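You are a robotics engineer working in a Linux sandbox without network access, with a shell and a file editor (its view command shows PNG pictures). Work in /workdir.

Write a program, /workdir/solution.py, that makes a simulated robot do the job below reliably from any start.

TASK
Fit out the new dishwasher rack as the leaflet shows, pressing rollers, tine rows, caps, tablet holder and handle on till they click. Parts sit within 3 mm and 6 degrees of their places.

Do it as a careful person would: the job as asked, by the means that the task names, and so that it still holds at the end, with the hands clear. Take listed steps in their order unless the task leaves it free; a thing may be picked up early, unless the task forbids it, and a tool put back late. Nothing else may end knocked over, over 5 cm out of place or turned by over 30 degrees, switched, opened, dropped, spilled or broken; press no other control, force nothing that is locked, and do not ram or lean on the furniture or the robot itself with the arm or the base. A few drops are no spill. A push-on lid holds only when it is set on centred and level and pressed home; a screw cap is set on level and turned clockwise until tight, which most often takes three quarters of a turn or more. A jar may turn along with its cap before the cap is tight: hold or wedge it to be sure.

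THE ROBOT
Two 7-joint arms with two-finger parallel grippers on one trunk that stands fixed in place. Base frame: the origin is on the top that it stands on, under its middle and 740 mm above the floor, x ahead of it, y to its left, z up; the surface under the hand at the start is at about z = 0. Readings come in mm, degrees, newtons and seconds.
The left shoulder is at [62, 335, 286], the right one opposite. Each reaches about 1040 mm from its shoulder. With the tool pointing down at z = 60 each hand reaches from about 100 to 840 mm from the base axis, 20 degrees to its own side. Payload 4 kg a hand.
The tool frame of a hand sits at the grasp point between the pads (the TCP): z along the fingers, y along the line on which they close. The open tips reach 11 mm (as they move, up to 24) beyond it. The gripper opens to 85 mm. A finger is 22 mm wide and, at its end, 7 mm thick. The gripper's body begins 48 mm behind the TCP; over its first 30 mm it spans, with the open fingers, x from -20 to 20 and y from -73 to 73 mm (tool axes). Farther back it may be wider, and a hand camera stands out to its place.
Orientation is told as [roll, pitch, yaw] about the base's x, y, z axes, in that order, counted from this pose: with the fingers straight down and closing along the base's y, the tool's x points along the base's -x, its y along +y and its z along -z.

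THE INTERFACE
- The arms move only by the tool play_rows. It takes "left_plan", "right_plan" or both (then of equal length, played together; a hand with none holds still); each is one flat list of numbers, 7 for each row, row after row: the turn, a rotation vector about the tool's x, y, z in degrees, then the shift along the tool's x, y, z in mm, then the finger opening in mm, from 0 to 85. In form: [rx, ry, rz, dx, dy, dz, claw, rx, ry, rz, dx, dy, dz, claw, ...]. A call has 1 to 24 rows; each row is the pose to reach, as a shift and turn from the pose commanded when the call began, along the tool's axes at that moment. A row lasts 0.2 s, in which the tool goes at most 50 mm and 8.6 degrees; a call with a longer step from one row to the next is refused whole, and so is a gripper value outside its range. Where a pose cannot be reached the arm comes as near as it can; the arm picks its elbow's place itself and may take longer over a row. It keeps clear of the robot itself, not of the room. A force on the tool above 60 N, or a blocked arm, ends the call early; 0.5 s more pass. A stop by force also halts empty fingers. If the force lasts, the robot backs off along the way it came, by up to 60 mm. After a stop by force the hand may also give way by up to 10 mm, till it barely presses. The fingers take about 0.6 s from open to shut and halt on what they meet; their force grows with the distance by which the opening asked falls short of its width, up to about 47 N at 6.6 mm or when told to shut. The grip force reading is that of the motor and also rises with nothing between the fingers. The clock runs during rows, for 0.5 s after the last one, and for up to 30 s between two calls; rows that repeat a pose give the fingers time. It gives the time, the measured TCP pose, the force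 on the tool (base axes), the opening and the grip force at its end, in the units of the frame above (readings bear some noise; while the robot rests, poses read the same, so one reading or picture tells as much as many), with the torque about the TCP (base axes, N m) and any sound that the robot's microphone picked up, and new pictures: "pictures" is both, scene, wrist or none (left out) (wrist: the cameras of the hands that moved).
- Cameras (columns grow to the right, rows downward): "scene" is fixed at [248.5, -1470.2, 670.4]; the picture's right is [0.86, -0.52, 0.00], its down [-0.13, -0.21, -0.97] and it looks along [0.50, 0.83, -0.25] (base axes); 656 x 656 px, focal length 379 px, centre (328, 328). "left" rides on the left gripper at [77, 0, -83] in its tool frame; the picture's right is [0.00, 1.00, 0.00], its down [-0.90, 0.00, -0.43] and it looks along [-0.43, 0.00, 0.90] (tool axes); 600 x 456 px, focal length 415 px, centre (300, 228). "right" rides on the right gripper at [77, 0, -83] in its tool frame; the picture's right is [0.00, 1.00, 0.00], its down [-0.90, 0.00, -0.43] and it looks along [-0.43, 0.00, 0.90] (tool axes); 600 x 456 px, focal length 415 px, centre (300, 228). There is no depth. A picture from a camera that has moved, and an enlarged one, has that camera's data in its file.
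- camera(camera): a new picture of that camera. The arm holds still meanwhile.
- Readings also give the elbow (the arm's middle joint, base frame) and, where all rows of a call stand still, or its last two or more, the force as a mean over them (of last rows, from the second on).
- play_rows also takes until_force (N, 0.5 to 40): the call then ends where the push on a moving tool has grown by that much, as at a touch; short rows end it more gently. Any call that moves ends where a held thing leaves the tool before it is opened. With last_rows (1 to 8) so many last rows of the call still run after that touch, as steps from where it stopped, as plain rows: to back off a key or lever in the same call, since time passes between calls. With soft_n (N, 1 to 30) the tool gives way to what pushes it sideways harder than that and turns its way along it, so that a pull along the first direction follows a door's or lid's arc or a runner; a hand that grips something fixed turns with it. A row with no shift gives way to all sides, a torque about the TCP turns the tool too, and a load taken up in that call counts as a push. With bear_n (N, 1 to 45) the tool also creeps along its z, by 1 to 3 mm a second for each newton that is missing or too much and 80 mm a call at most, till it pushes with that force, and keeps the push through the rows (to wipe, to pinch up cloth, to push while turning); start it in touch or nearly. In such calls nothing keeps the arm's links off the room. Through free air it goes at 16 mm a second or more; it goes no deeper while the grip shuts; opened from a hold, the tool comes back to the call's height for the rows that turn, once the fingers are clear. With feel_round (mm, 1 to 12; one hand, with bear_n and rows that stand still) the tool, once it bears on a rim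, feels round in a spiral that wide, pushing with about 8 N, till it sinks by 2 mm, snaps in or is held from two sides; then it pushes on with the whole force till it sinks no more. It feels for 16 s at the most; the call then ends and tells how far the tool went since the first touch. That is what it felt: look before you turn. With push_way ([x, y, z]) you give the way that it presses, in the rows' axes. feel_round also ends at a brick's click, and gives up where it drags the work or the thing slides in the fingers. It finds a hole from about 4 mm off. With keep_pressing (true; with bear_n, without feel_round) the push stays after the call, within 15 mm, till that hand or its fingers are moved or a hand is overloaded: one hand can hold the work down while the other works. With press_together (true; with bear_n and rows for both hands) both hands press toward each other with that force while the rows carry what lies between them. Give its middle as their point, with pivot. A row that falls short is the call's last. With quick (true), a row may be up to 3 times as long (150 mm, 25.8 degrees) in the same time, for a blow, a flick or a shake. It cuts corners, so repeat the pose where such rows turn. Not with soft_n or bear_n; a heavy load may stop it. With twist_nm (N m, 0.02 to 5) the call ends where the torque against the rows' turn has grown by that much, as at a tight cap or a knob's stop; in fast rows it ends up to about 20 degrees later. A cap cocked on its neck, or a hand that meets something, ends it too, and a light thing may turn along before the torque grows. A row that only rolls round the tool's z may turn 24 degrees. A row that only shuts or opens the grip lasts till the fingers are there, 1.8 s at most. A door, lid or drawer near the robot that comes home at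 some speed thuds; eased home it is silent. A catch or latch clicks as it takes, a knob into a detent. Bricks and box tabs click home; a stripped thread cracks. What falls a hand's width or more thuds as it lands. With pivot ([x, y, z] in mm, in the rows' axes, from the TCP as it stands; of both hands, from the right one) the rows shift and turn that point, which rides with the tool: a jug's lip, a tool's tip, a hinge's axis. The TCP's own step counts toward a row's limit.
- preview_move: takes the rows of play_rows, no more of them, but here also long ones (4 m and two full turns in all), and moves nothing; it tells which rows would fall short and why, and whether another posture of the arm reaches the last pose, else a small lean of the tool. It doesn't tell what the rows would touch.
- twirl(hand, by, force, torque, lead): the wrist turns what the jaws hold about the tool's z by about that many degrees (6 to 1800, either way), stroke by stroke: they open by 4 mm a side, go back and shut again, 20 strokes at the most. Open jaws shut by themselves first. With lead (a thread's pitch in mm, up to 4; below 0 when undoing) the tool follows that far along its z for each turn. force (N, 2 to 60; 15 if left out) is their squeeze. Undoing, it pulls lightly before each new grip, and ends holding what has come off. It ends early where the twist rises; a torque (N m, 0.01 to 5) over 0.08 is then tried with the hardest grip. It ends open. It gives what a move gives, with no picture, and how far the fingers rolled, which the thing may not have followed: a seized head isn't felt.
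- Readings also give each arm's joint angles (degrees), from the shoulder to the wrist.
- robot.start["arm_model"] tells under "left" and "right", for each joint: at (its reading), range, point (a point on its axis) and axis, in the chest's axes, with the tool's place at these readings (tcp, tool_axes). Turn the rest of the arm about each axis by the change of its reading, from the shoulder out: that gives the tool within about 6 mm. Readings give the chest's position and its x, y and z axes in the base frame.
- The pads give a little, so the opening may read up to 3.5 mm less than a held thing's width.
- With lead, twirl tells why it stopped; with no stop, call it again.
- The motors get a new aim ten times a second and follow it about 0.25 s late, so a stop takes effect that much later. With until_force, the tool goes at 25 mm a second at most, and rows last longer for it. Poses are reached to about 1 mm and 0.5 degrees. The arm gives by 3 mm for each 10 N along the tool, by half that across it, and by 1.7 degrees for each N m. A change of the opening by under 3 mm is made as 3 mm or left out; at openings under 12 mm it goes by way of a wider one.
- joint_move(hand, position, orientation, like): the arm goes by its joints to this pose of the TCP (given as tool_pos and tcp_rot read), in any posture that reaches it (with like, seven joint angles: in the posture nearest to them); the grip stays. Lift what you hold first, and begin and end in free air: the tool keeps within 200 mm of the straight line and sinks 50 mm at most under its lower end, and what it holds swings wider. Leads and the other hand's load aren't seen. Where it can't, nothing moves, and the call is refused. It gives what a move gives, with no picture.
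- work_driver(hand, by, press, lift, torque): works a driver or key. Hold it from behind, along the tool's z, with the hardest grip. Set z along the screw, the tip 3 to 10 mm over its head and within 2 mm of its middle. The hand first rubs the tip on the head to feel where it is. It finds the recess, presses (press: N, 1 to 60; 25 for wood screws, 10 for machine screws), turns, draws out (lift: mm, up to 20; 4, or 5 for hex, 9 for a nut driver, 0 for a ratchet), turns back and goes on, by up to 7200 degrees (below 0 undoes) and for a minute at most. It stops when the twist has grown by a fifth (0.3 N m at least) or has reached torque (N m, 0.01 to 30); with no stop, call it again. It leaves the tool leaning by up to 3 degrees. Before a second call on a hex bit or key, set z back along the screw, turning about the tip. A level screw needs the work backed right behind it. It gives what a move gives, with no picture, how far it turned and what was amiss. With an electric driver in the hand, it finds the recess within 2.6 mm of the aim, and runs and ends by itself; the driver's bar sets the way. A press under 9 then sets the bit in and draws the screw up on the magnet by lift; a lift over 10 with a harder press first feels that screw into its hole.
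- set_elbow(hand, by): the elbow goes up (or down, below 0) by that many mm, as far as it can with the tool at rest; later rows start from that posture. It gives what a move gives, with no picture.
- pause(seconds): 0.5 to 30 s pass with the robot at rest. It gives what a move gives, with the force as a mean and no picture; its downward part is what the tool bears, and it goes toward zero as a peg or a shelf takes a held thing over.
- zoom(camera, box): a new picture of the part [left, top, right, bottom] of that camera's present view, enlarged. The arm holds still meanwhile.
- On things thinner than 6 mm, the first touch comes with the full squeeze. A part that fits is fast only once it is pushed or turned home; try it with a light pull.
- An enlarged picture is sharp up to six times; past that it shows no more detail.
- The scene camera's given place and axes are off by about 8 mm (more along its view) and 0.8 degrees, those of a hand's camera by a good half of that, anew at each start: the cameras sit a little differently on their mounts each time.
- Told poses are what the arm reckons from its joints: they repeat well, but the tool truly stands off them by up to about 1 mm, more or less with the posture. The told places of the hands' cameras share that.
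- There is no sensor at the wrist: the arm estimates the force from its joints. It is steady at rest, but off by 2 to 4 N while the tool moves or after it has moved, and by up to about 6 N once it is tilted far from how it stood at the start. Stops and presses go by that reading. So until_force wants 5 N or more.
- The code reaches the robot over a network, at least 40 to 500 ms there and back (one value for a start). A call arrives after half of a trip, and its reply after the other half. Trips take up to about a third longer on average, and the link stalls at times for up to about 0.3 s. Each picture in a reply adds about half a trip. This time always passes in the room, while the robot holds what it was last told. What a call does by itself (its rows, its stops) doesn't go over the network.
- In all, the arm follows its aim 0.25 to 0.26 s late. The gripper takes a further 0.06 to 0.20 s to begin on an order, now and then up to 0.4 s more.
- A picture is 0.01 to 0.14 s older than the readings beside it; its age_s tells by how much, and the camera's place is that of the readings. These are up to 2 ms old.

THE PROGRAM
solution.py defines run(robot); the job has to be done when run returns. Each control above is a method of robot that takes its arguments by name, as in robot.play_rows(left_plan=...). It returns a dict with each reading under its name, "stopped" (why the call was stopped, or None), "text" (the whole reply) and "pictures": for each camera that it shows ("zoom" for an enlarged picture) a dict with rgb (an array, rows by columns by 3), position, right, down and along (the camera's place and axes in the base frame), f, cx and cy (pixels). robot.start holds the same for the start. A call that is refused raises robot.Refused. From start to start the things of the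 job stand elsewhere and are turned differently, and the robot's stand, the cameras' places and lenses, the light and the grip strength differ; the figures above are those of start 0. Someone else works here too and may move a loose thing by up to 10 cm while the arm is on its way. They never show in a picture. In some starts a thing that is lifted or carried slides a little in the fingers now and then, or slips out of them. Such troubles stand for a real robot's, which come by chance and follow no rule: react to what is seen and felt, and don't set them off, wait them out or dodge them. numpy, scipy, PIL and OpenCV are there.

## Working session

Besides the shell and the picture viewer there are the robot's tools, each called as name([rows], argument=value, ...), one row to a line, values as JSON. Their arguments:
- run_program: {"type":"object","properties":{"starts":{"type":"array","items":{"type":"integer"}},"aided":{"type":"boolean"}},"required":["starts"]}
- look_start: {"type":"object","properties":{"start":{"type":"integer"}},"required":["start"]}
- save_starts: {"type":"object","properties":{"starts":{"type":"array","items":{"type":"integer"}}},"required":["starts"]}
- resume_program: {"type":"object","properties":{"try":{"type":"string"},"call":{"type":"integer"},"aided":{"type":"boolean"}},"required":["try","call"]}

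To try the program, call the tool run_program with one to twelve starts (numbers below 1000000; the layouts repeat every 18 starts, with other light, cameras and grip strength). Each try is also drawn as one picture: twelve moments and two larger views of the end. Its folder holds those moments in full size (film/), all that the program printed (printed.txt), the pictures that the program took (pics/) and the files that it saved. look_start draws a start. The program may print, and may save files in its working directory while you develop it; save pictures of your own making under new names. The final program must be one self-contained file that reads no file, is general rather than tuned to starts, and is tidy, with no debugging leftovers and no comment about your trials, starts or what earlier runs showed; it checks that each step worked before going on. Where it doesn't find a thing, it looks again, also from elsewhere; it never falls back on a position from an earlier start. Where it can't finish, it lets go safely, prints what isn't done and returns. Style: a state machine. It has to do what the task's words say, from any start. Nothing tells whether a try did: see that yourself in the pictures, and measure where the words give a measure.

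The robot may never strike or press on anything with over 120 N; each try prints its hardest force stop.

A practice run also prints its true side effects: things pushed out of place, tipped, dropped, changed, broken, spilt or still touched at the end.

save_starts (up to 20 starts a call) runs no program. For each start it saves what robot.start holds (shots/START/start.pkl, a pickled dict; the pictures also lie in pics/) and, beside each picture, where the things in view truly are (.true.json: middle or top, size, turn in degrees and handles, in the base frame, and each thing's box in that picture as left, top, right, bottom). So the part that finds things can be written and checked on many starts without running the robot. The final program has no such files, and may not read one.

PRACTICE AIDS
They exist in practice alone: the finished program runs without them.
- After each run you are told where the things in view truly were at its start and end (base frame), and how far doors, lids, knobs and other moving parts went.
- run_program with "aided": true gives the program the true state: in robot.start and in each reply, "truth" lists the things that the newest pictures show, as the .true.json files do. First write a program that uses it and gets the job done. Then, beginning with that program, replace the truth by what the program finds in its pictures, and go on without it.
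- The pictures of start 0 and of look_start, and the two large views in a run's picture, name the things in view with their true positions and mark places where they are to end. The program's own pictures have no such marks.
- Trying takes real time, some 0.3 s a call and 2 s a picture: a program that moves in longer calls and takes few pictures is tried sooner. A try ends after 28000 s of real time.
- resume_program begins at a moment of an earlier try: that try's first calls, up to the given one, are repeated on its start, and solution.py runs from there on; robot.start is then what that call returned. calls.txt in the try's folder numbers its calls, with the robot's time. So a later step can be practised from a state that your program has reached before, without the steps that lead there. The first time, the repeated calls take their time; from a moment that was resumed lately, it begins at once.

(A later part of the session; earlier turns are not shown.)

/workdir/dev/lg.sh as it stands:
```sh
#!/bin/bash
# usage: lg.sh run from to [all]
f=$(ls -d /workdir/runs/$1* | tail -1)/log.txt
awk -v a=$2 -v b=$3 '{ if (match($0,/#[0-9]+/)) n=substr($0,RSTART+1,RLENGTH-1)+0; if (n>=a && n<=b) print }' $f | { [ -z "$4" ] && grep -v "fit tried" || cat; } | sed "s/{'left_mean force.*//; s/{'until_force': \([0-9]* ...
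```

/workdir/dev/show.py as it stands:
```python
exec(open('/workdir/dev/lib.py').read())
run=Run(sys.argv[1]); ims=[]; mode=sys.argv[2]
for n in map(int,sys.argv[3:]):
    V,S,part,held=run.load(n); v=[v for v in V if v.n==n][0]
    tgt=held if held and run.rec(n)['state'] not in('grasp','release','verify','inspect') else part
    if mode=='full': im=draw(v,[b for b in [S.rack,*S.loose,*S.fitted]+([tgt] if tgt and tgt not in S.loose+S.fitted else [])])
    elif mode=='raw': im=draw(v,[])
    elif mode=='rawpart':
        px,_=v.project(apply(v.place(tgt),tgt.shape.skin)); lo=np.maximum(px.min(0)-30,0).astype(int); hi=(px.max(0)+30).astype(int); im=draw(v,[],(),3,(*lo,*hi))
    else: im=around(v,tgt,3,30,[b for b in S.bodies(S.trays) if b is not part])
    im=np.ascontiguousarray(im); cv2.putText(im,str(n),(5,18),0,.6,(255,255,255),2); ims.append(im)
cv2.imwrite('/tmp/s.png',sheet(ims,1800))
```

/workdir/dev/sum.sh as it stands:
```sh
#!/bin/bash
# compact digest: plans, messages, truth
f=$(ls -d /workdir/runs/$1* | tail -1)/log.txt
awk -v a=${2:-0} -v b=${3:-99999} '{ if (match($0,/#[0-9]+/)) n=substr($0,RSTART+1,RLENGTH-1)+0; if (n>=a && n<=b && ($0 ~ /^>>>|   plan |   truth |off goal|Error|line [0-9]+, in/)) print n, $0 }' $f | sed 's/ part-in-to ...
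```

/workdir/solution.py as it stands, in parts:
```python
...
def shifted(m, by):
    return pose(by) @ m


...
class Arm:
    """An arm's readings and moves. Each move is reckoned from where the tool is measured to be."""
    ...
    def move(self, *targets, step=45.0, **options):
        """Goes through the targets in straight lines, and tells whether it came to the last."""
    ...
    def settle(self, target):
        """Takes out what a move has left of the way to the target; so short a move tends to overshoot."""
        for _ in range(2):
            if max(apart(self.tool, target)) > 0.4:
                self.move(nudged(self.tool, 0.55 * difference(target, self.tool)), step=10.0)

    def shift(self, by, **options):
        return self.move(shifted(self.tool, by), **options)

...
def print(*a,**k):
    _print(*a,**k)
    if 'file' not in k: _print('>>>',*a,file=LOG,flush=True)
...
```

```bash
cd /workdir; cat /tmp/p1.out | cut -c1-420; for s in 0 1 4 7; do echo "-- $s"; dev/sum.sh 018_start$s | cut -c1-1500; done
```

```text
start 1
   er clip 6s S0.3 h1 14d/0>14d/0 g76,76 | S6.6 h2 14d/0>15d/0 g33,33 | S3.8 h1 22u/0>22u/0 g76,82 | r0:11.5 h1 59u/0>30d/0 g76,76 S1.9 h1 22d/0>22d/0 g76,76 
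   ine row 6s S0.0 h0 0u/0>0u/0 g20,20 | S0.0 h0 0u/0>0u/0 g20,20 | S0.0 h0 0d/0>0u/0 g20,20 | r1:18.0 h2 0d/0>0d/0 g44,44 r0:13.0 h1 37u/0>52d/0 g62,62 S5.7 h1 14d/0>14d/0 g64,64 
   ong cap 17s r0:11.5 h0 30d/0>59u/0 g22,22 S0.0 h0 0d/0>0u/0 g22,22 | r1:13.8 h1 14d/0>0d/0 g25,27 S5.5 h0 59u/0>29d/0 g22,22 | r1:14.2 h1 0d/0>0d/0 g27,27 S5.5 h0 59u/0>29d/0 g22,22 | r1:10.8 h0 0d/0>0d/0 g22,22 S5.5 h0 59u/0>29d/0 g22,22 | S5.1 h0 45u/0>44d/0 g22,22 | r1:13.3 h0 0d/0>0d/0 g28,22 S5.5 h0 59u/0>29d/0 g22,22 
    holder 1s S0.6 h0 14u/0>14u/0 g46,46 
    holder 1s S0.0 h0 0d/0>0d/0 g64,64 
   divider 4s S0.1 h3 7u/0>7u/0 g24,24 
   handle 1s S5.0 h1 30d/0>30d/0 g85,85 
start 3
   er clip 3s S0.5 h1 15d/0>15d/0 g76,76 | r0:5.8 h1 22d/0>22d/0 g76,74 S5.9 h2 7d/0>7d/0 g33,33 | S6.8 h2 22d/0>22d/0 g33,33 | NONE 
   ine row 1s S0.0 h0 0u/0>0d/0 g20,20 | S0.0 h0 0u/0>0d/0 g20,20 | S0.0 h0 0u/0>0d/0 g20,20 | S5.7 h1 14d/0>15d/0 g64,64 
   ong cap 11s r1:15.2 h0 14d/0>14d/0 g18,22 S5.5 h0 59u/0>29d/0 g22,22 | S10.6 h0 39u/14>52d/0 g20,22 | S7.6 h0 52d/0>37u/0 g22,22 | S7.8 h0 30u/0>59d/0 g22,20 | S4.6 h0 45u/0>44d/0 g24,22 | S3.6 h0 52u/0>37d/0 g22,22 
    holder 2s S8.1 h0 30d/0>29d/0 g46,42 
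    holder 0s S0.9 h0 0d/0>0u/0 g64,64 
   divider 0s S1.2 h2 15u/0>15u/0 g24,24 
   handle 1s S8.5 h1 45d/0>44u/0 g85,85 
start 4
   er clip 2s S0.3 h1 14d/0>15d/0 g76,76 | S0.3 h1 15d/0>15d/0 g76,76 | S0.6 h1 22u/0>22u/0 g76,76 | r0:6.5 h1 37d/0>37d/0 g76,76 S0.3 h1 14u/0>14u/0 g76,76 
   ine row 2s S0.0 h0 0d/0>0d/0 g20,20 | S0.0 h0 0u/0>0d/0 g20,20 | S0.0 h0 0d/0>0d/0 g20,20 | r0:12.0 h1 37d/0>52u/0 g62,62 S5.7 h1 14d/0>14d/0 g64,64 
   ong cap 9s S3.7 h0 45d/0>45u/0 g22,22 | S9.8 h0 33u/14>60d/0 g22,22 | S6.8 h0 29u/0>60d/0 g18,18 | S5.0 h0 37d/0>52u/0 g22,22 | r1:13.7 h1 0d/0>0d/0 g27,27 S5.6 h0 59u/0>29d/0 g22,22 | S10.3 h0 39u/14>52d/0 g20,22 
    holder 1s S6.7 h0 45u/0>45u/0 g46,44 
    holder 0s S0.0 h0 0d/0>0u/0 g64,64 
   divider 0s S0.1 h1 7u/0>7u/0 g24,24 
   handle 4s r1:13.1 h2 7d/0>7d/0 g28,28 S7.9 h1 59u/0>30d/0 g85,85 
start 5
   er clip 3s S0.3 h1 14u/0>14u/0 g76,76 | S0.3 h1 14u/0>14u/0 g76,76 | S0.6 h1 22d/0>22d/0 g76,76 | NONE 
   ine row 2s S0.0 h0 0u/0>0u/0 g20,20 | S0.0 h0 0u/0>0u/0 g20,20 | S0.0 h0 0d/0>0u/0 g20,20 | r1:17.1 h2 0u/0>0d/0 g44,44 S10.8 h1 52d/0>37u/0 g62,62 
   ong cap 13s r1:13.2 h1 14d/0>0d/0 g33,27 S5.0 h0 44d/0>44u/0 g22,22 | r1:17.3 h1 7u/0>7u/0 g33,27 S4.4 h0 59u/0>29d/0 g22,20 | S6.1 h0 29d/0>59u/0 g22,22 | r1:13.5 h1 14u/0>0u/0 g33,27 S5.0 h0 44d/0>44u/0 g22,22 | S6.3 h0 30u/0>59d/0 g22,20 | S6.6 h0 30d/0>59u/0 g18,22 
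    holder 0s S0.6 h0 14u/0>15u/0 g46,44 
    holder 0s S0.0 h0 0d/0>0d/0 g64,64 
   divider 0s S0.1 h3 7u/0>7u/0 g24,24 
   handle 0s S4.6 h1 30d/0>30d/0 g85,85 
start 6
   er clip 8s S0.3 h1 14d/0>14d/0 g76,76 | S0.3 h1 14d/0>14d/0 g76,76 | S0.8 h1 14u/0>15u/0 g76,76 | r1:18.2 h3 22u/0>22u/0 g32,32 r0:9.8 h1 59u/0>30d/0 g76,76 S1.0 h1 7u/0>7u/0 g76,76 
   ine row 2s S0.0 h0 0u/0>0u/0 g20,20 | S0.0 h0 0d/0>0u/0 g20,20 | S0.0 h0 0u/0>0u/0 g20,20 | S5.7 h1 14d/0>15d/0 g64,64 
   ong cap 13s S9.9 h0 39d/14>52u/0 g22,22 | S4.2 h0 37d/0>52u/0 g22,20 | S9.9 h0 33u/14>59d/0 g18,22 | S4.4 h0 44d/0>45u/0 g22,20 | S4.2 h0 44d/0>45u/0 g22,20 | S4.0 h0 30u/0>60d/0 g22,22 
    holder 0s S0.6 h0 14u/0>14u/0 g46,44 
    holder 0s S0.0 h0 0d/0>0d/0 g64,64 
   divider 0s S0.1 h2 7u/0>7u/0 g24,24 
   handle 2s S10.4 h1 44d/0>44u/0 g85,85 
start 7
   er clip 6s S0.5 h1 14d/0>14d/0 g76,76 | S6.4 h2 15d/0>15d/0 g33,33 | S2.7 h1 22u/0>22u/0 g76,76 | r1:23.3 h5 52u/0>52u/0 g28,28 r0:10.4 h1 30d/0>59u/0 g76,76 S0.3 h1 14d/0>15d/0 g74,76 
   ine row 1s S0.0 h0 0d/0>0u/0 g20,20 | S0.0 h0 0d/0>0d/0 g20,20 | S0.0 h0 0d/0>0d/0 g20,20 | S5.7 h1 15d/0>15d/0 g64,64 
   ong cap 17s S9.7 h0 33u/14>60d/0 g18,22 | r1:14.1 h1 7u/0>7d/0 g27,27 S5.4 h0 59u/0>30d/0 g22,22 | S8.7 h0 39u/15>52d/0 g20,22 | r1:12.8 h0 0d/0>0d/0 g28,22 S5.4 h0 59u/0>30d/0 g22,22 | S10.7 h0 33d/15>60u/0 g20,22 | S3.6 h0 45u/0>45d/0 g22,22 
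    holder 0s S0.6 h0 14u/0>14u/0 g46,46 
    holder 0s S0.0 h0 0d/0>0u/0 g64,64 
   divider 0s S0.1 h1 7u/0>7u/0 g24,24 
   handle 0s S0.8 h0 22d/0>22d/0 g20,20 
start 8
   er clip 5s S0.3 h1 15d/0>14d/0 g76,76 | S0.3 h1 15d/0>14d/0 g76,76 | S0.4 h1 15d/0>15d/0 g76,76 | r1:19.1 h1 37u/0>37u/0 g76,76 r0:10.3 h1 30d/0>59u/0 g76,76 S0.3 h1 14d/0>15d/0 g76,76 
   ine row 1s S0.0 h0 0u/0>0u/0 g20,20 | S0.0 h0 0u/0>0u/0 g20,20 | S0.0 h0 0u/0>0u/0 g20,20 | S5.7 h1 14d/0>14d/0 g64,64 
   ong cap 13s r1:12.4 h1 30d/0>0d/0 g31,27 S5.0 h0 52u/0>37d/0 g22,22 | S8.4 h0 39d/15>52u/0 g24,22 | r1:11.2 h0 7d/0>7d/0 g22,22 S5.0 h0 44u/0>44d/0 g22,22 | S3.6 h0 44d/0>44u/0 g22,20 | S8.4 h0 33u/14>59d/0 g22,20 | S8.2 h0 33u/14>59d/0 g24,22 
    holder 0s S1.0 h0 22u/0>22u/0 g46,44 
    holder 0s S0.0 h0 0d/0>0u/0 g64,64 
   divider 0s S0.0 h0 0u/0>0u/0 g24,24 
   handle 3s r1:13.3 h2 14d/0>14d/0 g28,28 S7.6 h1 59u/0>30d/0 g85,85 
start 9
   er clip 4s S0.7 h1 7d/0>7d/0 g76,76 | S6.9 h2 15d/0>14d/0 g33,33 | S6.0 h2 22d/0>22d/0 g33,33 | r1:15.5 h4 30u/0>30u/0 g40,40 S6.4 h1 59u/0>29d/0 g76,76 
   ine row 1s S0.0 h0 0u/0>0d/0 g20,20 | S0.0 h0 0u/0>0u/0 g20,20 | S0.0 h0 0u/0>0u/0 g20,20 | S5.7 h1 15d/0>15d/0 g64,64 
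   ong cap 14s S0.1 h0 7d/0>7d/0 g22,22 | S9.9 h0 39u/14>52d/0 g20,22 | r1:11.6 h0 15d/0>14d/0 g22,22 S4.2 h0 59u/0>30d/0 g22,20 | S7.7 h0 44d/0>45u/0 g22,22 | S5.7 h0 30u/0>60d/0 g22,22 | r1:12.5 h1 0u/0>0u/0 g27,27 S4.9 h0 59u/0>29d/0 g22,22 
    holder 1s S2.9 h0 37u/0>37u/0 g46,44 
    holder 0s S0.0 h0 0d/0>0u/0 g64,64 
   divider 0s S0.1 h3 7u/0>7u/0 g24,24 
   handle 0s S0.8 h0 22d/0>22d/0 g20,20 
start 10
   er clip 5s S0.3 h1 15d/0>14d/0 g76,76 | S1.7 h1 15d/0>14d/0 g76,76 | S1.7 h1 22u/0>22u/0 g76,76 | r1:23.4 h3 45u/0>45u/0 g30,34 r0:10.5 h1 30d/0>59u/0 g76,76 S0.6 h1 7d/0>7d/0 g76,76 
   ine row 1s S0.0 h0 0u/0>0u/0 g20,20 | S0.0 h0 0u/0>0u/0 g20,20 | S0.0 h0 0u/0>0u/0 g20,20 | S5.7 h1 14d/0>15d/0 g64,64 
   ong cap 18s r1:14.1 h0 15d/0>14d/0 g18,22 S4.9 h0 59u/0>30d/0 g22,22 | r1:13.4 h1 14d/0>0d/0 g31,27 S4.9 h0 59u/0>30d/0 g22,22 | r1:13.7 h1 14d/0>0d/0 g23,27 S4.9 h0 59u/0>30d/0 g22,22 | S7.4 h0 37d/0>52u/0 g22,20 | r1:11.4 h0 7d/0>7d/0 g20,22 S4.9 h0 59u/0>30d/0 g22,22 | S5.2 h0 45d/0>45u/0 g22,22 
    holder 1s S1.7 h0 22u/0>22u/0 g46,46 
    holder 0s S0.2 h0 0d/0>0u/0 g64,64 
   divider 0s S0.4 h2 14u/0>14u/0 g24,24 
   handle 0s S0.8 h0 22d/0>22d/0 g20,20 
start 11
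   er clip 3s S0.5 h1 15d/0>15d/0 g76,76 | S0.3 h1 15d/0>15d/0 g76,76 | S0.3 h1 14u/0>14u/0 g76,76 | NONE 
   ine row 1s S0.0 h0 0d/0>0d/0 g20,20 | S0.0 h0 0u/0>0d/0 g20,20 | S0.0 h0 0d/0>0d/0 g20,20 | S5.7 h1 15u/0>14u/0 g64,64 
   ong cap 9s S0.0 h0 0u/0>0d/0 g22,22 | S5.8 h0 37d/0>52u/0 g20,22 | S6.5 h0 44u/0>44d/0 g20,22 | r1:14.2 h1 30u/0>0u/0 g29,27 S5.4 h0 44d/0>44u/0 g22,22 | S5.5 h0 44u/0>44d/0 g22,22 | r1:17.2 h0 15u/15>0d/0 g22,22 S5.4 h0 59u/0>29d/0 g22,22 
    holder 0s S0.8 h0 14u/0>15u/0 g46,46 
    holder 0s S0.0 h0 0u/0>0d/0 g64,64 
   divider 0s S0.1 h1 7u/0>7u/0 g24,24 
   handle 2s S10.7 h1 44d/0>45u/0 g85,85 
start 12
   er clip 2s S0.3 h1 14d/0>14d/0 g76,76 | S0.3 h1 14d/0>14d/0 g76,76 | S0.6 h1 22d/0>22d/0 g76,76 | r0:6.5 h0 37u/0>37u/0 g33,25 S0.3 h1 14u/0>15u/0 g76,76 
   ine row 2s S0.0 h0 0u/0>0u/0 g20,20 | S0.0 h0 0d/0>0u/0 g20,20 | NONE | r1:15.3 h2 0d/0>0d/0 g44,44 S10.3 h1 52u/0>37d/0 g62,62 
   ong cap 13s S5.2 h0 45d/0>45u/0 g22,22 | S6.2 h0 37d/0>52u/0 g22,20 | r1:14.2 h1 15u/0>0d/0 g31,27 S5.4 h0 59u/0>29d/0 g22,22 | r1:10.0 h0 0d/0>0d/0 g22,22 S4.7 h0 59u/0>29d/0 g22,22 | S6.2 h0 45d/0>45u/0 g22,22 | r1:13.9 h1 15d/0>0u/0 g33,27 S5.4 h0 59u/0>29d/0 g22,22 
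    holder 0s S0.6 h0 14u/0>15u/0 g46,44 
    holder 0s S0.0 h0 0u/0>0u/0 g64,64 
   divider 0s S0.1 h3 7u/0>7u/0 g24,24 
   handle 3s r1:12.8 h2 7u/0>7u/0 g28,28 S7.3 h1 60u/0>30d/0 g85,85 
start 13
   er clip 3s S1.7 h1 22d/0>22d/0 g76,76 | r0:7.4 h1 29u/0>30u/0 g76,76 S1.8 h1 7d/0>7d/0 g76,76 | NONE | NONE 
   ine row 2s S0.0 h0 0u/0>0u/0 g20,20 | S0.0 h0 0u/0>0u/0 g20,20 | S0.0 h0 0u/0>0u/0 g20,20 | r0:12.6 h1 45d/0>44u/0 g62,62 S5.7 h1 14d/0>15d/0 g64,64 
   ong cap 16s r1:15.0 h1 22d/0>7u/0 g31,27 S5.5 h0 59u/0>30d/0 g22,22 | r1:13.6 h1 22d/0>7d/0 g27,27 S5.5 h0 59u/0>30d/0 g22,22 | S8.4 h0 44d/0>44u/0 g22,18 | S7.2 h0 37d/0>52u/0 g22,22 | S5.1 h0 59u/0>30d/0 g22,22 | r1:13.7 h1 0d/0>0d/0 g27,27 S5.6 h0 59u/0>30d/0 g22,22 
    holder 2s NONE 
    holder 0s S1.6 h0 14u/0>14u/0 g64,64 
   divider 0s S1.7 h1 22u/0>22u/0 g24,24 
   handle 1s S10.2 h1 45d/0>44u/0 g85,85 
start 14
   er clip 1s S0.3 h1 14d/0>14d/0 g76,76 | S6.6 h2 15d/0>15d/0 g33,33 | S6.8 h2 22d/0>22d/0 g33,33 | S0.6 h1 22d/0>22d/0 g76,76 
   ine row 2s S0.0 h0 0d/0>0u/0 g20,20 | S0.0 h0 0u/0>0u/0 g20,20 | S0.0 h0 0u/0>0d/0 g20,20 | r1:18.0 h2 0d/0>0d/0 g44,44 r0:12.7 h1 37u/0>52d/0 g62,62 S5.7 h1 14d/0>14d/0 g64,64 
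   ong cap 11s S0.1 h0 7u/0>7u/0 g22,22 | r1:12.9 h0 0d/0>0d/0 g28,22 S5.5 h0 59u/0>29d/0 g22,22 | S8.0 h0 44d/0>44u/0 g20,20 | S5.2 h0 37u/0>52d/0 g22,22 | S8.5 h0 37u/0>52d/0 g18,22 | S9.2 h0 33u/14>59d/0 g24,22 
    holder 0s S1.7 h0 29u/0>30u/0 g46,46 
    holder 0s S0.0 h0 0d/0>0d/0 g64,64 
   divider 0s S0.1 h3 7u/0>7u/0 g24,24 
   handle 0s S0.9 h0 22d/0>22d/0 g20,20 
start 15
   er clip 4s S0.3 h1 14d/0>14d/0 g76,76 | S6.4 h2 14d/0>15d/0 g33,33 | S2.0 h1 22u/0>22u/0 g76,76 | r1:12.3 h1 30u/0>29u/0 g76,74 S4.5 h1 59u/0>30d/0 g76,76 
   ine row 1s S0.0 h0 0u/0>0u/0 g20,20 | S0.0 h0 0d/0>0u/0 g20,20 | S0.0 h0 0u/0>0u/0 g20,20 | S5.7 h1 14d/0>15d/0 g64,64 
   ong cap 8s S0.2 h0 7u/0>7u/0 g26,22 | r1:13.5 h1 22d/0>7d/0 g27,27 S5.4 h0 59u/0>30d/0 g22,22 | S6.4 h0 52d/0>37u/0 g22,20 | r1:12.0 h0 0d/0>0d/0 g28,22 S5.4 h0 59u/0>30d/0 g22,22 | S4.5 h0 44d/0>45u/0 g22,22 | S3.9 h0 44u/0>45d/0 g22,22 
    holder 1s S3.4 h0 37u/0>37u/0 g46,44 
    holder 0s S0.0 h0 0d/0>0u/0 g64,64 
   divider 0s S0.1 h1 7u/0>7u/0 g24,24 
   handle 2s r1:13.8 h2 29d/0>29d/0 g28,28 S6.7 h1 59u/0>29d/0 g85,85 
start 16
   er clip 3s S0.5 h1 15d/0>14d/0 g76,76 | S0.6 h1 15d/0>14d/0 g76,76 | S6.0 h2 22d/0>22d/0 g33,33 | NONE 
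   ine row 1s S0.0 h0 0d/0>0u/0 g20,20 | S0.0 h0 0u/0>0u/0 g20,20 | S0.0 h0 0u/0>0u/0 g20,20 | S5.7 h1 15u/0>14u/0 g64,64 
   ong cap 15s r1:14.1 h1 22d/0>7d/0 g27,27 S5.0 h0 44d/0>44u/0 g22,22 | r1:11.1 h0 0u/0>0d/0 g22,22 S5.0 h0 44d/0>44u/0 g22,22 | S7.5 h0 30d/0>59u/0 g18,22 | r1:12.4 h1 0d/0>0d/0 g27,27 S5.0 h0 44d/0>44u/0 g22,22 | r1:12.6 h1 0u/0>0d/0 g25,27 S5.0 h0 44d/0>44u/0 g22,22 | S4.5 h0 44u/0>45d/0 g22,22 
    holder 2s r0:7.1 h0 45d/0>45d/0 g46,46 S0.6 h0 7d/0>7d/0 g46,44 
    holder 0s S0.0 h0 0u/0>0d/0 g64,64 
   divider 0s S0.1 h3 7u/0>7u/0 g24,24 
   handle 4s r1:15.2 h2 37d/0>37d/0 g28,28 S7.5 h1 59u/0>30d/0 g85,85 
start 17
   er clip 1s S0.5 h1 15d/0>14d/0 g76,76 | S0.9 h1 14d/0>14d/0 g76,76 | S1.9 h1 14u/0>15u/0 g76,76 | NONE 
   ine row 2s S0.0 h0 0d/0>0u/0 g20,20 | S0.0 h0 0d/0>0u/0 g20,20 | S0.0 h0 0u/0>0u/0 g20,20 | r1:13.7 h2 0d/0>0d/0 g44,44 S8.6 h1 60u/0>30d/0 g62,62 
   ong cap 11s r1:14.5 h0 29d/0>30d/0 g20,22 S5.1 h0 44d/0>44u/0 g22,22 | S3.5 h0 45d/0>45u/0 g22,20 | S4.3 h0 37d/0>52u/0 g22,22 | r1:13.1 h1 0d/0>0d/0 g29,27 S5.5 h0 59u/0>30d/0 g22,22 | S10.6 h0 33u/14>59d/0 g22,18 | S4.2 h0 45u/0>45d/0 g22,22 
    holder 1s S2.7 h0 29u/0>29u/0 g46,46 
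    holder 0s S0.8 h0 0d/0>0d/0 g64,64 
   divider 0s S1.1 h2 15u/0>14u/0 g24,24 
   handle 0s S0.8 h0 22d/0>22d/0 g20,20 
-- 0
25 T divider [36. 67.1 -27.1] 0 mine 0 [4.0, 86.0];25 plan S0.6 h0 14u/0>14u/0 g46,46;48 off goal [-1.7 1.8 2.2 -0. -0.4 -0.5];84 
>>> fitted a tablet holder;84 T rack frame [110.3 21.9 -20.1] 0 mine 0 [0.0, 88.0];89 T holder [-0.2 0. 0.3] 0 mine 0 [4.0, 66.0];89 plan S0.0 h0 0u/0>0u/0 g64,64;107 off goal [0.6 -0.4 -0.4 0.1 0.2 0.2];117 
>>> fitted a cutlery holder;117 T holder [-0.3 -0.7 0.1] 0 mine 1 [10.0, 72.0];122 T divider [0.4 -0.6 -0.1] 0 mine 0 [4.0, 86.0];122 plan S0.1 h3 7u/0>7u/0 g24,24;139 off goal [0.1 -0.1 0.4 -0.1 -0.2 0.1];149 
>>> fitted a cutlery divider;149 T divider [-0.2 0.1 0.3] 0 mine 0 [14.0, 96.0];156 T handle [-0.3 0.5 0.4] 90 mine 90 [4.0, 21.0];156 plan r1:16.8 h2 37d/0>37d/0 g24,28;170 >>> handle: it slid in the fingers;175 >>> handle: it slid in the fingers;190 T handle [0. -0.5 -0.2] 90 mine 90 [4.0, 21.0];190 plan r1:11.8 h2 0u/0>0d/0 g28,28;213 T handle [0.3 -0.3 -0.2] 90 mine 90 [4.0, 21.0];213 plan S6.8 h1 59u/0>29d/0 g85,85;234 off goal [0.5 0.2 0.9 -0.1 -0.2 0.5];244 
>>> fitted a handle;244 T handle [-1.2 -1.1 0.3] 0 mine 0 [52.0, 74.0];248 >>> the rack is fitted out;
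-- 1
23 T divider [25.3 64.4 -26.] 0 mine 0 [4.0, 86.0];23 plan S0.6 h0 15u/0>15u/0 g46,46;45 off goal [-0.5 -2.2 2.3 -0.1 -1.5 0.3];77 
>>> fitted a tablet holder;77 T rack frame [108.9 23.8 -19.6] 0 mine 0 [0.0, 88.0];82 T holder [0.3 0.3 1.2] 0 mine 0 [4.0, 66.0];82 plan S0.0 h0 0u/0>0d/0 g64,64;100 off goal [1. -0.1 1. 0.1 0.4 0.2];110 
>>> fitted a cutlery holder;110 T holder [-0.2 -0.8 1.3] 0 mine 1 [10.0, 72.0];115 T divider [-0. 1. 0.5] 0 mine 0 [4.0, 86.0];115 plan S0.1 h1 7u/0>7u/0 g24,24;133 off goal [0.7 -0. 0.5 -0.2 -0.3 -0.];142 
>>> fitted a cutlery divider;142 T divider [-0. -0.2 1.] 0 mine 1 [14.0, 96.0];148 T handle [0.1 -0.9 -0.6] 90 mine 90 [0.0, 17.0];148 plan S9.3 h1 29d/0>60u/0 g85,85;166 off goal [-0.4 0.1 2.3 -0.2 -0.1 -0.2];204 
>>> fitted a handle;204 T handle [-0.1 1.9 0.2] 0 mine 0 [52.0, 74.0];208 >>> the rack is fitted out;
-- 4
23 T clip [87.4 28.7 -7.6] 0 mine 0 [4.0, 37.0];23 plan S3.0 h0 45d/0>45d/0 g46,46;50 >>> tablet holder: it did not go on its seat;50 off goal [-1.5 -0.3 56.9 0. -0.3 0.1];66 T row [-121.8 -122.7 -16.5] 0 mine 0 [4.0, 56.0];66 plan S0.6 h0 7u/0>7u/0 g46,44;93 >>> tablet holder: it did not go on its seat;93 off goal [-3.6 -5.9 85.2 177.9 -26.7 0.4];111 T row [-121. -123.7 -16.5] 0 mine 0 [4.0, 56.0];111 plan S0.6 h0 7u/0>7u/0 g46,44;135 >>> tablet holder: it did not go on its seat;135 off goal [-3.1 -0.3 56.1 -0.3 -0.6 0.4];153 T row [-120.4 -123.4 -16.3] 0 mine 0 [4.0, 56.0];153 plan S0.6 h0 7u/0>7u/0 g46,44;179 >>> tablet holder: it did not go on its seat;179 off goal [-1.7 1.8 55.8 0. -0. 0.4];195 T cap [62.5 26.7 2.4] 90 mine 0 [2.0, 19.0];195 plan S0.5 h0 0d/0>0u/0 g46,46;222 >>> tablet holder: it did not go on its seat;222 off goal [-7.8 -9.3 83.8 178.7 -21. -0.6];239 T cap [57.6 37.2 2.7] 90 mine 0 [2.0, 19.0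];239 plan S0.5 h0 0u/0>0d/0 g46,46;265 >>> tablet holder: it did not go on its seat;265 off goal [-2.3 0.7 57. -0.3 -0. 0.];282 T cap [62.9 36.9 2.5] 90 mine 0 [2.0, 19.0];282 plan S0.5 h0 0d/0>0d/0 g46,44;306 off goal [-1.8 -1.6 3.9 0.1 -1.1 -0.7];339 >>> tablet holder: it is not home;339 T rack frame [-12. 112.8 -22.2] 0 mine 6 [0.0, 88.0];345 T rack frame [-18.1 112.1 -15.8] 0 mine 165 [0.0, 88.0];345 plan r1:10.1 h0 30u/0>45d/0 g46,46;372 T row [-118.1 -115.9 -11.9] 0 mine 90 [4.0, 56.0];372 plan S3.1 h0 52u/0>37d/0 g46,46;399 >>> tablet holder: it did not go o
>>> fitted a tablet holder;487 T rack frame [-14. 109.3 -20.1] 0 mine 0 [0.0, 88.0];491 T holder [-0.1 0.1 0.4] 0 mine 0 [4.0, 66.0];491 plan S0.0 h0 0u/0>0u/0 g64,64;501 >>> cutlery holder: the fingers met something;506 >>> cutlery holder: it is not where it was seen;506 T holder [-28.1 35. 0.1] 0 mine 0 [4.0, 66.0];514 T holder [-0.6 -0.4 0.5] 0 mine 0 [4.0, 66.0];514 plan S0.0 h0 0d/0>0u/0 g64,64;531 off goal [-2. -1.7 -1.7 0. -0.1 0.];540 
>>> fitted a cutlery holder;540 T holder [0.7 -1.5 -0.] 0 mine 2 [10.0, 72.0];545 T divider [-0.3 0.2 -0.3] 0 mine 0 [4.0, 86.0];545 plan S0.1 h1 7u/0>7u/0 g24,24;561 off goal [0.3 -0.2 0.7 -0.1 0.2 -0.2];571 
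>>> fitted a cutlery divider;571 T divider [-0.2 -0.3 0.] 0 mine 0 [14.0, 96.0];579 T handle [-0.2 -0.1 -0.5] 90 mine 90 [0.0, 17.0];579 plan r1:13.2 h2 7d/0>7d/0 g28,28;605 T handle [-0.2 0.5 -0.8] 90 mine 90 [4.0, 21.0];605 plan S7.4 h1 59u/0>30d/0 g85,85;624 off goal [0.4 0.8 1.3 0.8 -0.5 0.4];662 
>>> fitted a handle;662 T handle [-3.4 -2.3 -0.1] 0 mine 0 [52.0, 74.0];666 >>> the rack is fitted out;
-- 7
25 T holder [-0.6 -0.9 -0.8] 0 mine 0 [4.0, 32.0];25 plan S0.6 h0 15u/0>14u/0 g46,46;47 off goal [-0.2 -1.3 2.9 -0.2 -2. -1.5];79 
>>> fitted a tablet holder;79 T holder [0.3 0.8 -0.7] 0 mine 0 [10.0, 38.0];83 T holder [-0.3 -0.4 0.] 0 mine 0 [4.0, 66.0];83 plan S0.0 h0 0u/0>0u/0 g64,64;101 off goal [0.5 -0.7 -0.2 -0.1 -0.2 -0.1];111 
>>> fitted a cutlery holder;111 T holder [-1.3 -0.8 0.] 0 mine 1 [10.0, 72.0];116 T divider [-0.8 -0.2 -0.6] 0 mine 0 [4.0, 86.0];116 plan S0.1 h1 7u/0>7u/0 g24,24;139 >>> cutlery divider: it did not go on its seat;139 off goal [13.6 5.2 75.7 0.8 -1. 8.];153 T divider [-0.1 -0.5 -0.2] 90 mine 90 [-16.0, 67.0];153 plan r1:8.0 h1 0d/0>0u/0 g24,24;178 T divider [-0.4 -0.8 -0.6] 90 mine 90 [-16.0, 67.0];178 plan S3.0 h1 60u/0>30d/0 g24,24;194 >>> cutlery divider: it slipped out;205 T divider [-0.7 -0.5 0.5] 108 mine 108 [-25.0, 78.0];205 >>> cutlery divider: no way to take it was found;205 plan S3.0 h1 60u/0>30d/0 g24,24;211 T divider [-0.5 -0.5 0.5] 108 mine 108 [-25.0, 78.0];211 >>> cutlery divider: no way to take it was found;211 plan S3.0 h1 60u/0>30d/0 g24,24;218 T divider [-0.7 -0.4 0.7] 108 mine 108 [-25.0, 78.0];218 >>> cutlery divider: no way to take it was found;218 plan S3.0 h1 60u/0>30d/0 g24,24;224 T divider [-0.7 -0.4 0.4] 108 mine 108 [-25.0, 78.0];224 >>> cutlery divider: no way to take it was found;224 plan S3.0 h1 60u/0>30d/0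 g24,24;231 T divider [-0.6 -0.4 0.7] 108 mine 108 [-25.0, 78.0];231 >>> cutlery divider: no way to take it was found;231 plan S3.0 h1 60u/0>30d/0 g24,24;237 T divider [-0.5 -0.5 0.4] 108 mine 108 [-25.0, 78.0];237 >>> cutlery divider: no way to take it was found;237 plan S3.0 h1 60u/0>30d/0 g24,24;244 T divider [-0.4 -0.6 0.5] 108 mine 108 [-25.0, 78.0];244 >>> cutlery divider: no way to take it was found;244 plan S3.0 h1 60u/0>30d/0 g24,24
```

```bash
cd /workdir && dev/lg.sh 018_start0 25 84 | cut -c1-170; dev/lg.sh 018_start4 34 50 | cut -c1-220
```

```text
 #25 camera
 fit level tablet holder sup 0.89 n176 d[ 0. -0. 0. -0. 0. 0.] at[758. 656.1 17.9] 
 fit level tablet holder sup 0.89 n176 d[ 0. -0. 0. -0. 0. 0.] at[758. 656.1 17.9] 
 truth cutlery divider [ 36. 67.1 -27.1] 0 mine 0 [4.0, 86.0]
== prepare #25 t=59 cpu=12
 plan S0.6 h0 14u/0>14u/0 g46,46 part-in-tool [ 2.5 0. 20.2] pick [751.4 652.3 36.9] place [561. 418.1 42.8]
== grasp #25 t=59 cpu=13
 #26 play n=24 p[749.9 654.3 117.5] F[-1.3 1.8 -0.4] w85.2/0 
 #27 play n=3 p[751.2 652.1 115.8] F[-1.3 2.8 0.2] w85.2/0 
 #28 play u7 n=5 p[750.6 652.5 96.4] F[-0.4 0.8 0.5] w85.2/0 
 #29 camera
 fit grasp tablet holder sup 0.95 n60 d[ 0. -0.2 0.4 0.1 0. -0. ] at[758. 655.9 18.3] 
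 #30 play n=1 p[750.6 652.6 96.5] F[0.5 1.9 1.6] w46.3/0 
 #31 play u7 n=8 p[751.6 652. 61.9] F[-0.4 1.4 1.8] w46.3/0 
 #32 play u7 n=8 p[751.3 651.7 37.5] F[0. 2.1 1. ] w46.3/0 
 #33 play n=2 p[751.5 652. 37.8] F[ 0.7 0.9 -1.2] w46.3/0 
 #34 play n=2 p[751.6 652.7 37.2] F[-1.2 -0.2 -1.1] w46.3/0 
 #35 play n=1 p[751.4 652.6 37.5] F[-0.8 1.7 -1.1] w37.9/46 
 #36 play u15 n=4 p[751.6 652.5 52.5] F[-0.9 2.6 -1.9] w37.9/47 
== carry #36 t=79 cpu=13
 #37 play n=11 p[561.1 417.2 135.9] F[ 0.3 2.8 -0.6] w37.9/47 
 #38 play u7 n=8 p[561.9 418.4 103.6] F[0.1 0.8 1.4] w37.9/46 
 #39 camera
 fit held tablet holder sup 0.94 n78 d[-0.3 0.1 -0.4 0.1 -0.4 0.2] at[ 2.3 0.2 20. ] 
 fit held tablet holder sup 0.95 n78 d[-0.3 0.1 -0.4 0.1 -0.4 0.1] at[ 2.2 0.2 20. ] 
 fit follow_rack rack sup 0.81 n309 d[-0.4 -0.4 0. -0. 0. 0. ] at[461.4 393.5 44. ] 
== align #39 t=84 cpu=13
 #40 play u7 n=11 p[560.7 418.1 58.5] F[ 0.8 -0.2 0. ] w37.9/46 
 #41 camera
 fit held tablet holder sup 0.96 n78 d[-0.3 0.1 -0.4 0.2 -0.3 0.2] at[ 2.2 0.1 20. ] 
 fit held tablet holder sup 0.96 n78 d[-0.3 0.1 -0.4 0.2 -0.3 0.2] at[ 2.2 0.1 20. ] 
 fit follow_rack rack sup 0.78 n200 d[ 0. 0.5 0.1 0.1 0. -0.2] at[461.5 393.8 44.1] 
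== insert #41 t=87 cpu=13
 #42 play n=2 p[560.6 417.4 53.2] F[-0.9 0.2 -0.6] w37.9/46 
 #43 play n=2 p[560.7 417.5 53.3] F[-0.9 0.2 -0.5] w37.9/46 
 #44 play n=2 p[561.3 418.5 54.4] F[-0.9 0.6 -1.7] w37.9/46 
 #45 play u7 n=11 p[561.3 418.3 49.8] F[-0.9 1.4 -0.4] w37.9/46 TOUCH row 6
 #46 play {'bear_n': 12.0, 'feel_round': 4.0, 'push_way': [-0.26555611748680874, -2.168404344971009e-19, 0.96409540423411]} n=2 p[560.3 418.6 46.8] F[-3.7 -0.2 9.8] w37.9
 #47 play u7 n=6 p[559.9 418.6 46.8] F[-1.7 -0.4 0.8] w37.9/46 TOUCH row 4
 #48 play {'bear_n': 12.0, 'feel_round': 4.0, 'push_way': [-0.26387304996537286, -0.0016834694229720401, 0.9645559493532109]} n=2 p[559.2 419.8 44.8] F[-0.3 -2.2 6. ] w37
 off goal [-1.7 1.8 2.2 -0. -0.4 -0.5]
== press #48 t=128 cpu=13
 #49 play n=2 p[559.2 419.8 44.8] F[-1.5 -2.4 7.8] w37.9/46 
 #50 play n=2 p[559.1 419.8 44.8] F[-3. -2.7 11.6] w37.9/46 
 #51 play n=2 p[559.2 419.8 44.8] F[-5. -2.1 14.1] w37.9/46 
 #52 play n=2 p[559.2 419.8 44.8] F[-5.7 -2.2 15.9] w37.9/46 
 #53 play n=2 p[559.2 419.8 44.7] F[-7.1 -2.4 19.7] w37.9/46 
 #54 play n=2 p[559.2 419.8 44.6] F[-7.6 -2.5 21.2] w37.9/46 
 #55 play n=2 p[559.4 419.8 44.3] F[-9.1 -2.7 23.2] w37.9/46 
 #56 play n=2 p[559.5 419.5 44. ] F[-10.6 -2.8 26.6] w37.9/46 
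 #57 play n=2 p[559.6 419.4 43.8] F[-11.4 -3.2 28.3] w37.9/46 
 #58 play n=2 p[559.6 419.4 43.7] F[-12.4 -3.3 30.6] w37.9/46 
 #59 play n=2 p[559.7 419.5 43.7] F[-3.8 -2.8 11.2] w37.9/46 
 #60 play n=1 p[559.6 419.5 43.6] F[-1.1 0.6 -2.6] w46.3/0 
 #61 play n=5 p[557.7 421. 60.1] F[ 0.1 1.1 -2.8] w46.3/0 
 #62 play n=3 p[559.8 419.3 104.1] F[-0.3 -1.2 -2.5] w46.3/0 
 #63 play n=1 p[559.9 419.3 104. ] F[-0.3 -1.3 -2.5] w85.2/0 
== tamp #63 t=144 cpu=13
 #64 play n=1 p[559.9 419.1 103.7] F[-0.4 -0.6 -2. ] w25.9/0 
 #65 play n=5 p[567.4 418.4 126. ] F[-0.6 1.2 -2.3] w25.9/0 
 #66 play u7 n=8 p[569. 417.6 93.1] F[-2.3 1.8 1.6] w25.9/0 
 #67 play u7 n=6 p[567.9 417.8 70.7] F[-1.2 2. -0.6] w25.9/0 
 #68 play u7 n=10 p[568.4 418. 64.6] F[-1.4 2.2 0.7] w25.9/0 TOUCH row 8
 #69 play n=2 p[568.4 418. 64.5] F[-2.3 2. 3.5] w25.9/0 
 #70 play n=2 p[568.4 418.1 64.4] F[-2.9 1.9 5.5] w25.9/0 
 #71 play n=2 p[568.4 418.1 64.3] F[-3.6 1.9 7.3] w25.9/0 
 #72 play n=2 p[568.4 418.1 64.2] F[-4.7 1.6 10.8] w26.4/0 
 #73 play n=2 p[568.4 418.2 64.2] F[-5.3 1.6 12.7] w26.4/1 
 #74 play n=2 p[568.5 418.2 64.1] F[-6.4 1.4 16.2] w26.4/1 
 #75 play n=2 p[568.5 418.1 64. ] F[-6.9 1.3 18.1] w26.4/2 
 #76 play n=2 p[568.5 418.1 64. ] F[-7.6 1.2 19.9] w26.9/2 
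 #77 play n=2 p[568.6 418.1 63.8] F[-8.3 0.6 23.2] w26.9/3 
 #78 play n=2 p[568.6 418. 63.8] F[-8.3 1.4 24.9] w26.9/3 
 #79 play n=2 p[568.7 418.4 61.7] F[-7.8 1.1 25.5] w24.0/4 {'heard': 'snap'}
 #80 play n=2 p[568.6 418.4 61.8] F[-2.9 1.8 11.3] w24.0/4 
 #81 play n=1 p[568.5 418.4 61.8] F[-2.9 1.8 11.1] w24.0/4 
 #82 play n=5 p[567.9 418. 71.2] F[-1.7 1.5 -0.3] w25.9/0 {'stopped': 'stopped in row 3 (left hand): the held thing left the tool; the commanded pose is now the measured 
 #83 play n=4 p[568.6 418. 122. ] F[-0.3 0.3 0.4] w25.9/0 
 #84 play n=1 p[568.6 418.1 121.7] F[-0.3 0.3 0.4] w84.7/0 
== verify #84 t=171 cpu=14
>>> fitted a tablet holder
 truth wire rack frame [110.3 21.9 -20.1] 0 mine 0 [0.0, 88.0]
== choose #84 t=171 cpu=14
== inspect #84 t=171 cpu=14
 #34 play u15 n=4 p[955.2 541.6 44.4] F[ 0.1 0.3 -2.5] w37.2/35 
== carry #34 t=87 cpu=13
 #35 play n=24 p[694.7 462.7 148.4] F[ 2.4 -0.3 -0.7] w37.2/36 
 #36 play n=24 p[522.6 473.9 142.9] F[ 3.5 -0.8 -1.5] w37.2/35 
 #37 play n=6 p[508.5 475. 136.4] F[3.6 1.1 0.2] w37.2/34 
 #38 play u7 n=9 p[508.5 476. 99.4] F[2.7 1.1 0.4] w37.2/35 
 #39 camera
 fit held tablet holder sup 0.91 n52 d[-0.7 0.2 1.6 -0. 1.5 0.2] at[-0.9 0.2 23.8] 
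 fit held tablet holder sup 0.92 n54 d[-0.9 0.2 2. 0. 1.9 -0. ] at[-1.1 0.2 24.2] 
 fit follow_rack rack sup 0.83 n233 d[ 0.3 -0.5 0.1 0. 0.1 0.1] at[517.6 380.4 44.1] 
== align #39 t=103 cpu=14
 #40 play u7 n=10 p[509.2 471.8 55.6] F[ 4. 0.7 -0.8] w37.2/35 
 #41 camera
 fit held tablet holder sup 0.92 n52 d[-0.8 0.2 1.7 -0. 1.4 0.2] at[-0.9 0.2 23.8] 
 fit held tablet holder sup 0.91 n52 d[-0.6 0.2 2. 0. 3. -0.1] at[-1. 0.2 24.4] 
 fit follow_rack rack sup 0.71 n221 d[-0.2 -0.4 -0.1 -0. -0. -0.1] at[517.3 380. 43.9] 
== insert #41 t=107 cpu=14
 #42 play n=3 p[508.7 471.8 50.1] F[ 3. 1.9 -1.1] w37.2/35 
 #43 play n=2 p[508.8 471.8 50.3] F[ 3. 1.9 -1.2] w37.2/35 
 #44 play u7 n=11 p[508.3 471. 46.7] F[ 2.4 -0.5 0.7] w37.2/35 TOUCH row 6
 #45 play {'bear_n': 12.0, 'feel_round': 4.0, 'push_way': [0.7277727576572104, 0.00478787643890527, 0.6858016400178879]} n=2 p[508. 473.2 44.2] F[4.2 3.4 6.5] w36.7/35 {'the left tool went s
 #46 play u7 n=7 p[508.1 473.1 44.2] F[ 3.5 2.1 -0.8] w36.7/34 TOUCH row 4
 #47 play {'bear_n': 12.0, 'feel_round': 4.0, 'push_way': [0.7313537016191703, 0.007141739594208274, 0.6819609656596965]} n=2 p[507.5 473.4 44.2] F[1.2 3.7 7.2] w36.7/35 {'the left tool went
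 #48 play u7 n=7 p[507.3 472.1 44.1] F[4.3 1.5 0. ] w36.7/34 TOUCH row 4
 #49 play {'bear_n': 12.0, 'feel_round': 4.0, 'push_way': [0.7301622766207524, 0.0047701120688360965, 0.6832571227809124]} n=2 p[506.3 473.4 43.9] F[1.6 2.5 6.6] w36.7/34 {'the left tool wen
 #50 play n=7 p[506.9 471.4 96.3] F[ 2.2 0.6 -2.3] w36.7/34 
>>> tablet holder: it did not go on its seat
 off goal [-1.5 -0.3 56.9 0. -0.3 0.1]
== put_aside #50 t=170 cpu=14
== carry #50 t=170 cpu=14
```

```bash
cd /workdir && dev/lg.sh 018_start4 339 372 | grep -E "camera|==" | tr '\n' ' '; dev/lg.sh 018_start4 44 50 all >/dev/null; grep -E "#(45|47|49) " runs/018_start4/log.txt | sed 's/.*w36/w36/' | cut -c1-330; python3 dev/show.py 018_start4 rawpart 369 372 342 345
```

```text
 #339 camera == inspect #339 t=1081 cpu=26  #342 camera  #345 camera == prepare #345 t=1098 cpu=27 == grasp #345 t=1098 cpu=38  #348 camera == carry #355 t=1127 cpu=38  #359 camera == set_down #359 t=1138 cpu=38 == inspect #365 t=1149 cpu=38  #369 camera  #372 camera == prepare #372 t=1167 cpu=38 == grasp #372 t=1167 cpu=39 w36.7/35 {'the left tool went since the first touch': [-0.6, 1.0, -1.0]}
w36.7/35 {'the left tool went since the first touch': [-0.3, 1.1, -0.1]}
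w36.7/34 {'the left tool went since the first touch': [-0.9, 1.1, -0.2]}
```

View /tmp/s.png

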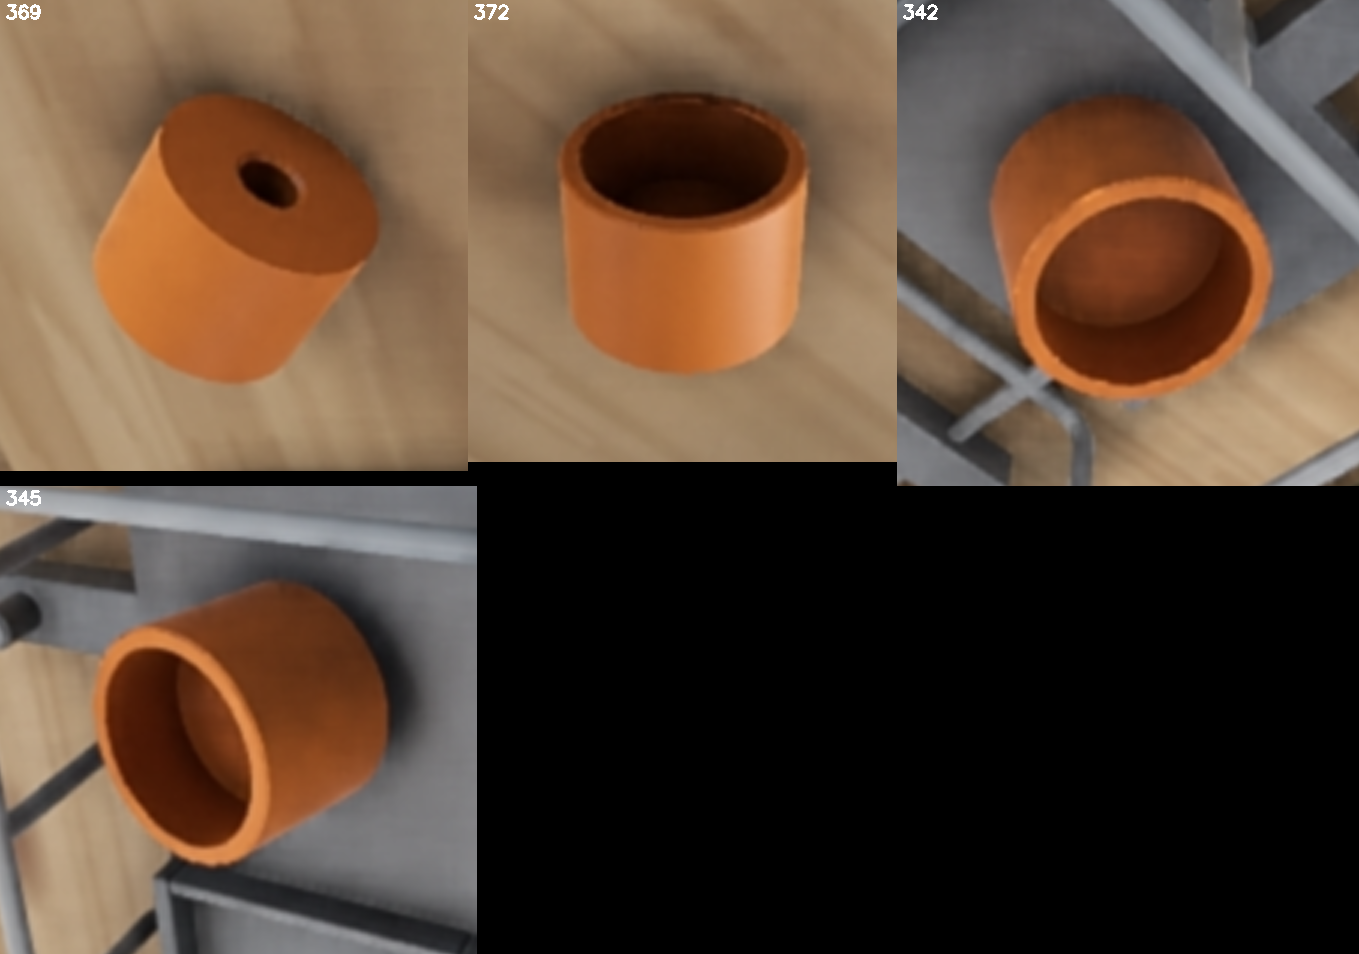

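```bash
cd /workdir && cat > dev/x1.py <<'EOF'
np.set_printoptions(precision=1,suppress=True,linewidth=200)
def run(robot):
    a=Arm(robot,'left'); a.gap=29.0
    t0=a.tool.copy()
    offs=[(x,0) for x in (0,-.7,-1.4,-2.1,-2.8,.7,1.4,2.1)]+[(-1,y) for y in (-2.1,-1.4,-.7,.7,1.4,2.1,2.8)]
    for dx,dy in offs:
        t=shifted(t0,(dx,dy,0)); a.move(t,step=5.0); a.settle(t)
        p0=a.tool[:3,3]-t0[:3,3]; f0=a.force
        a.move(shifted(a.tool,-14*Z),step=1.0,until_force=6.0)
        print((dx,dy),'from',p0,'to',a.tool[:3,3]-t0[:3,3],'dF',a.force-f0)
        a.shift((t0[2,3]-a.tool[2,3])*Z,step=5.0)
EOF
cat src/*.py dev/x1.py > solution.py
```

```text
(no output)
```

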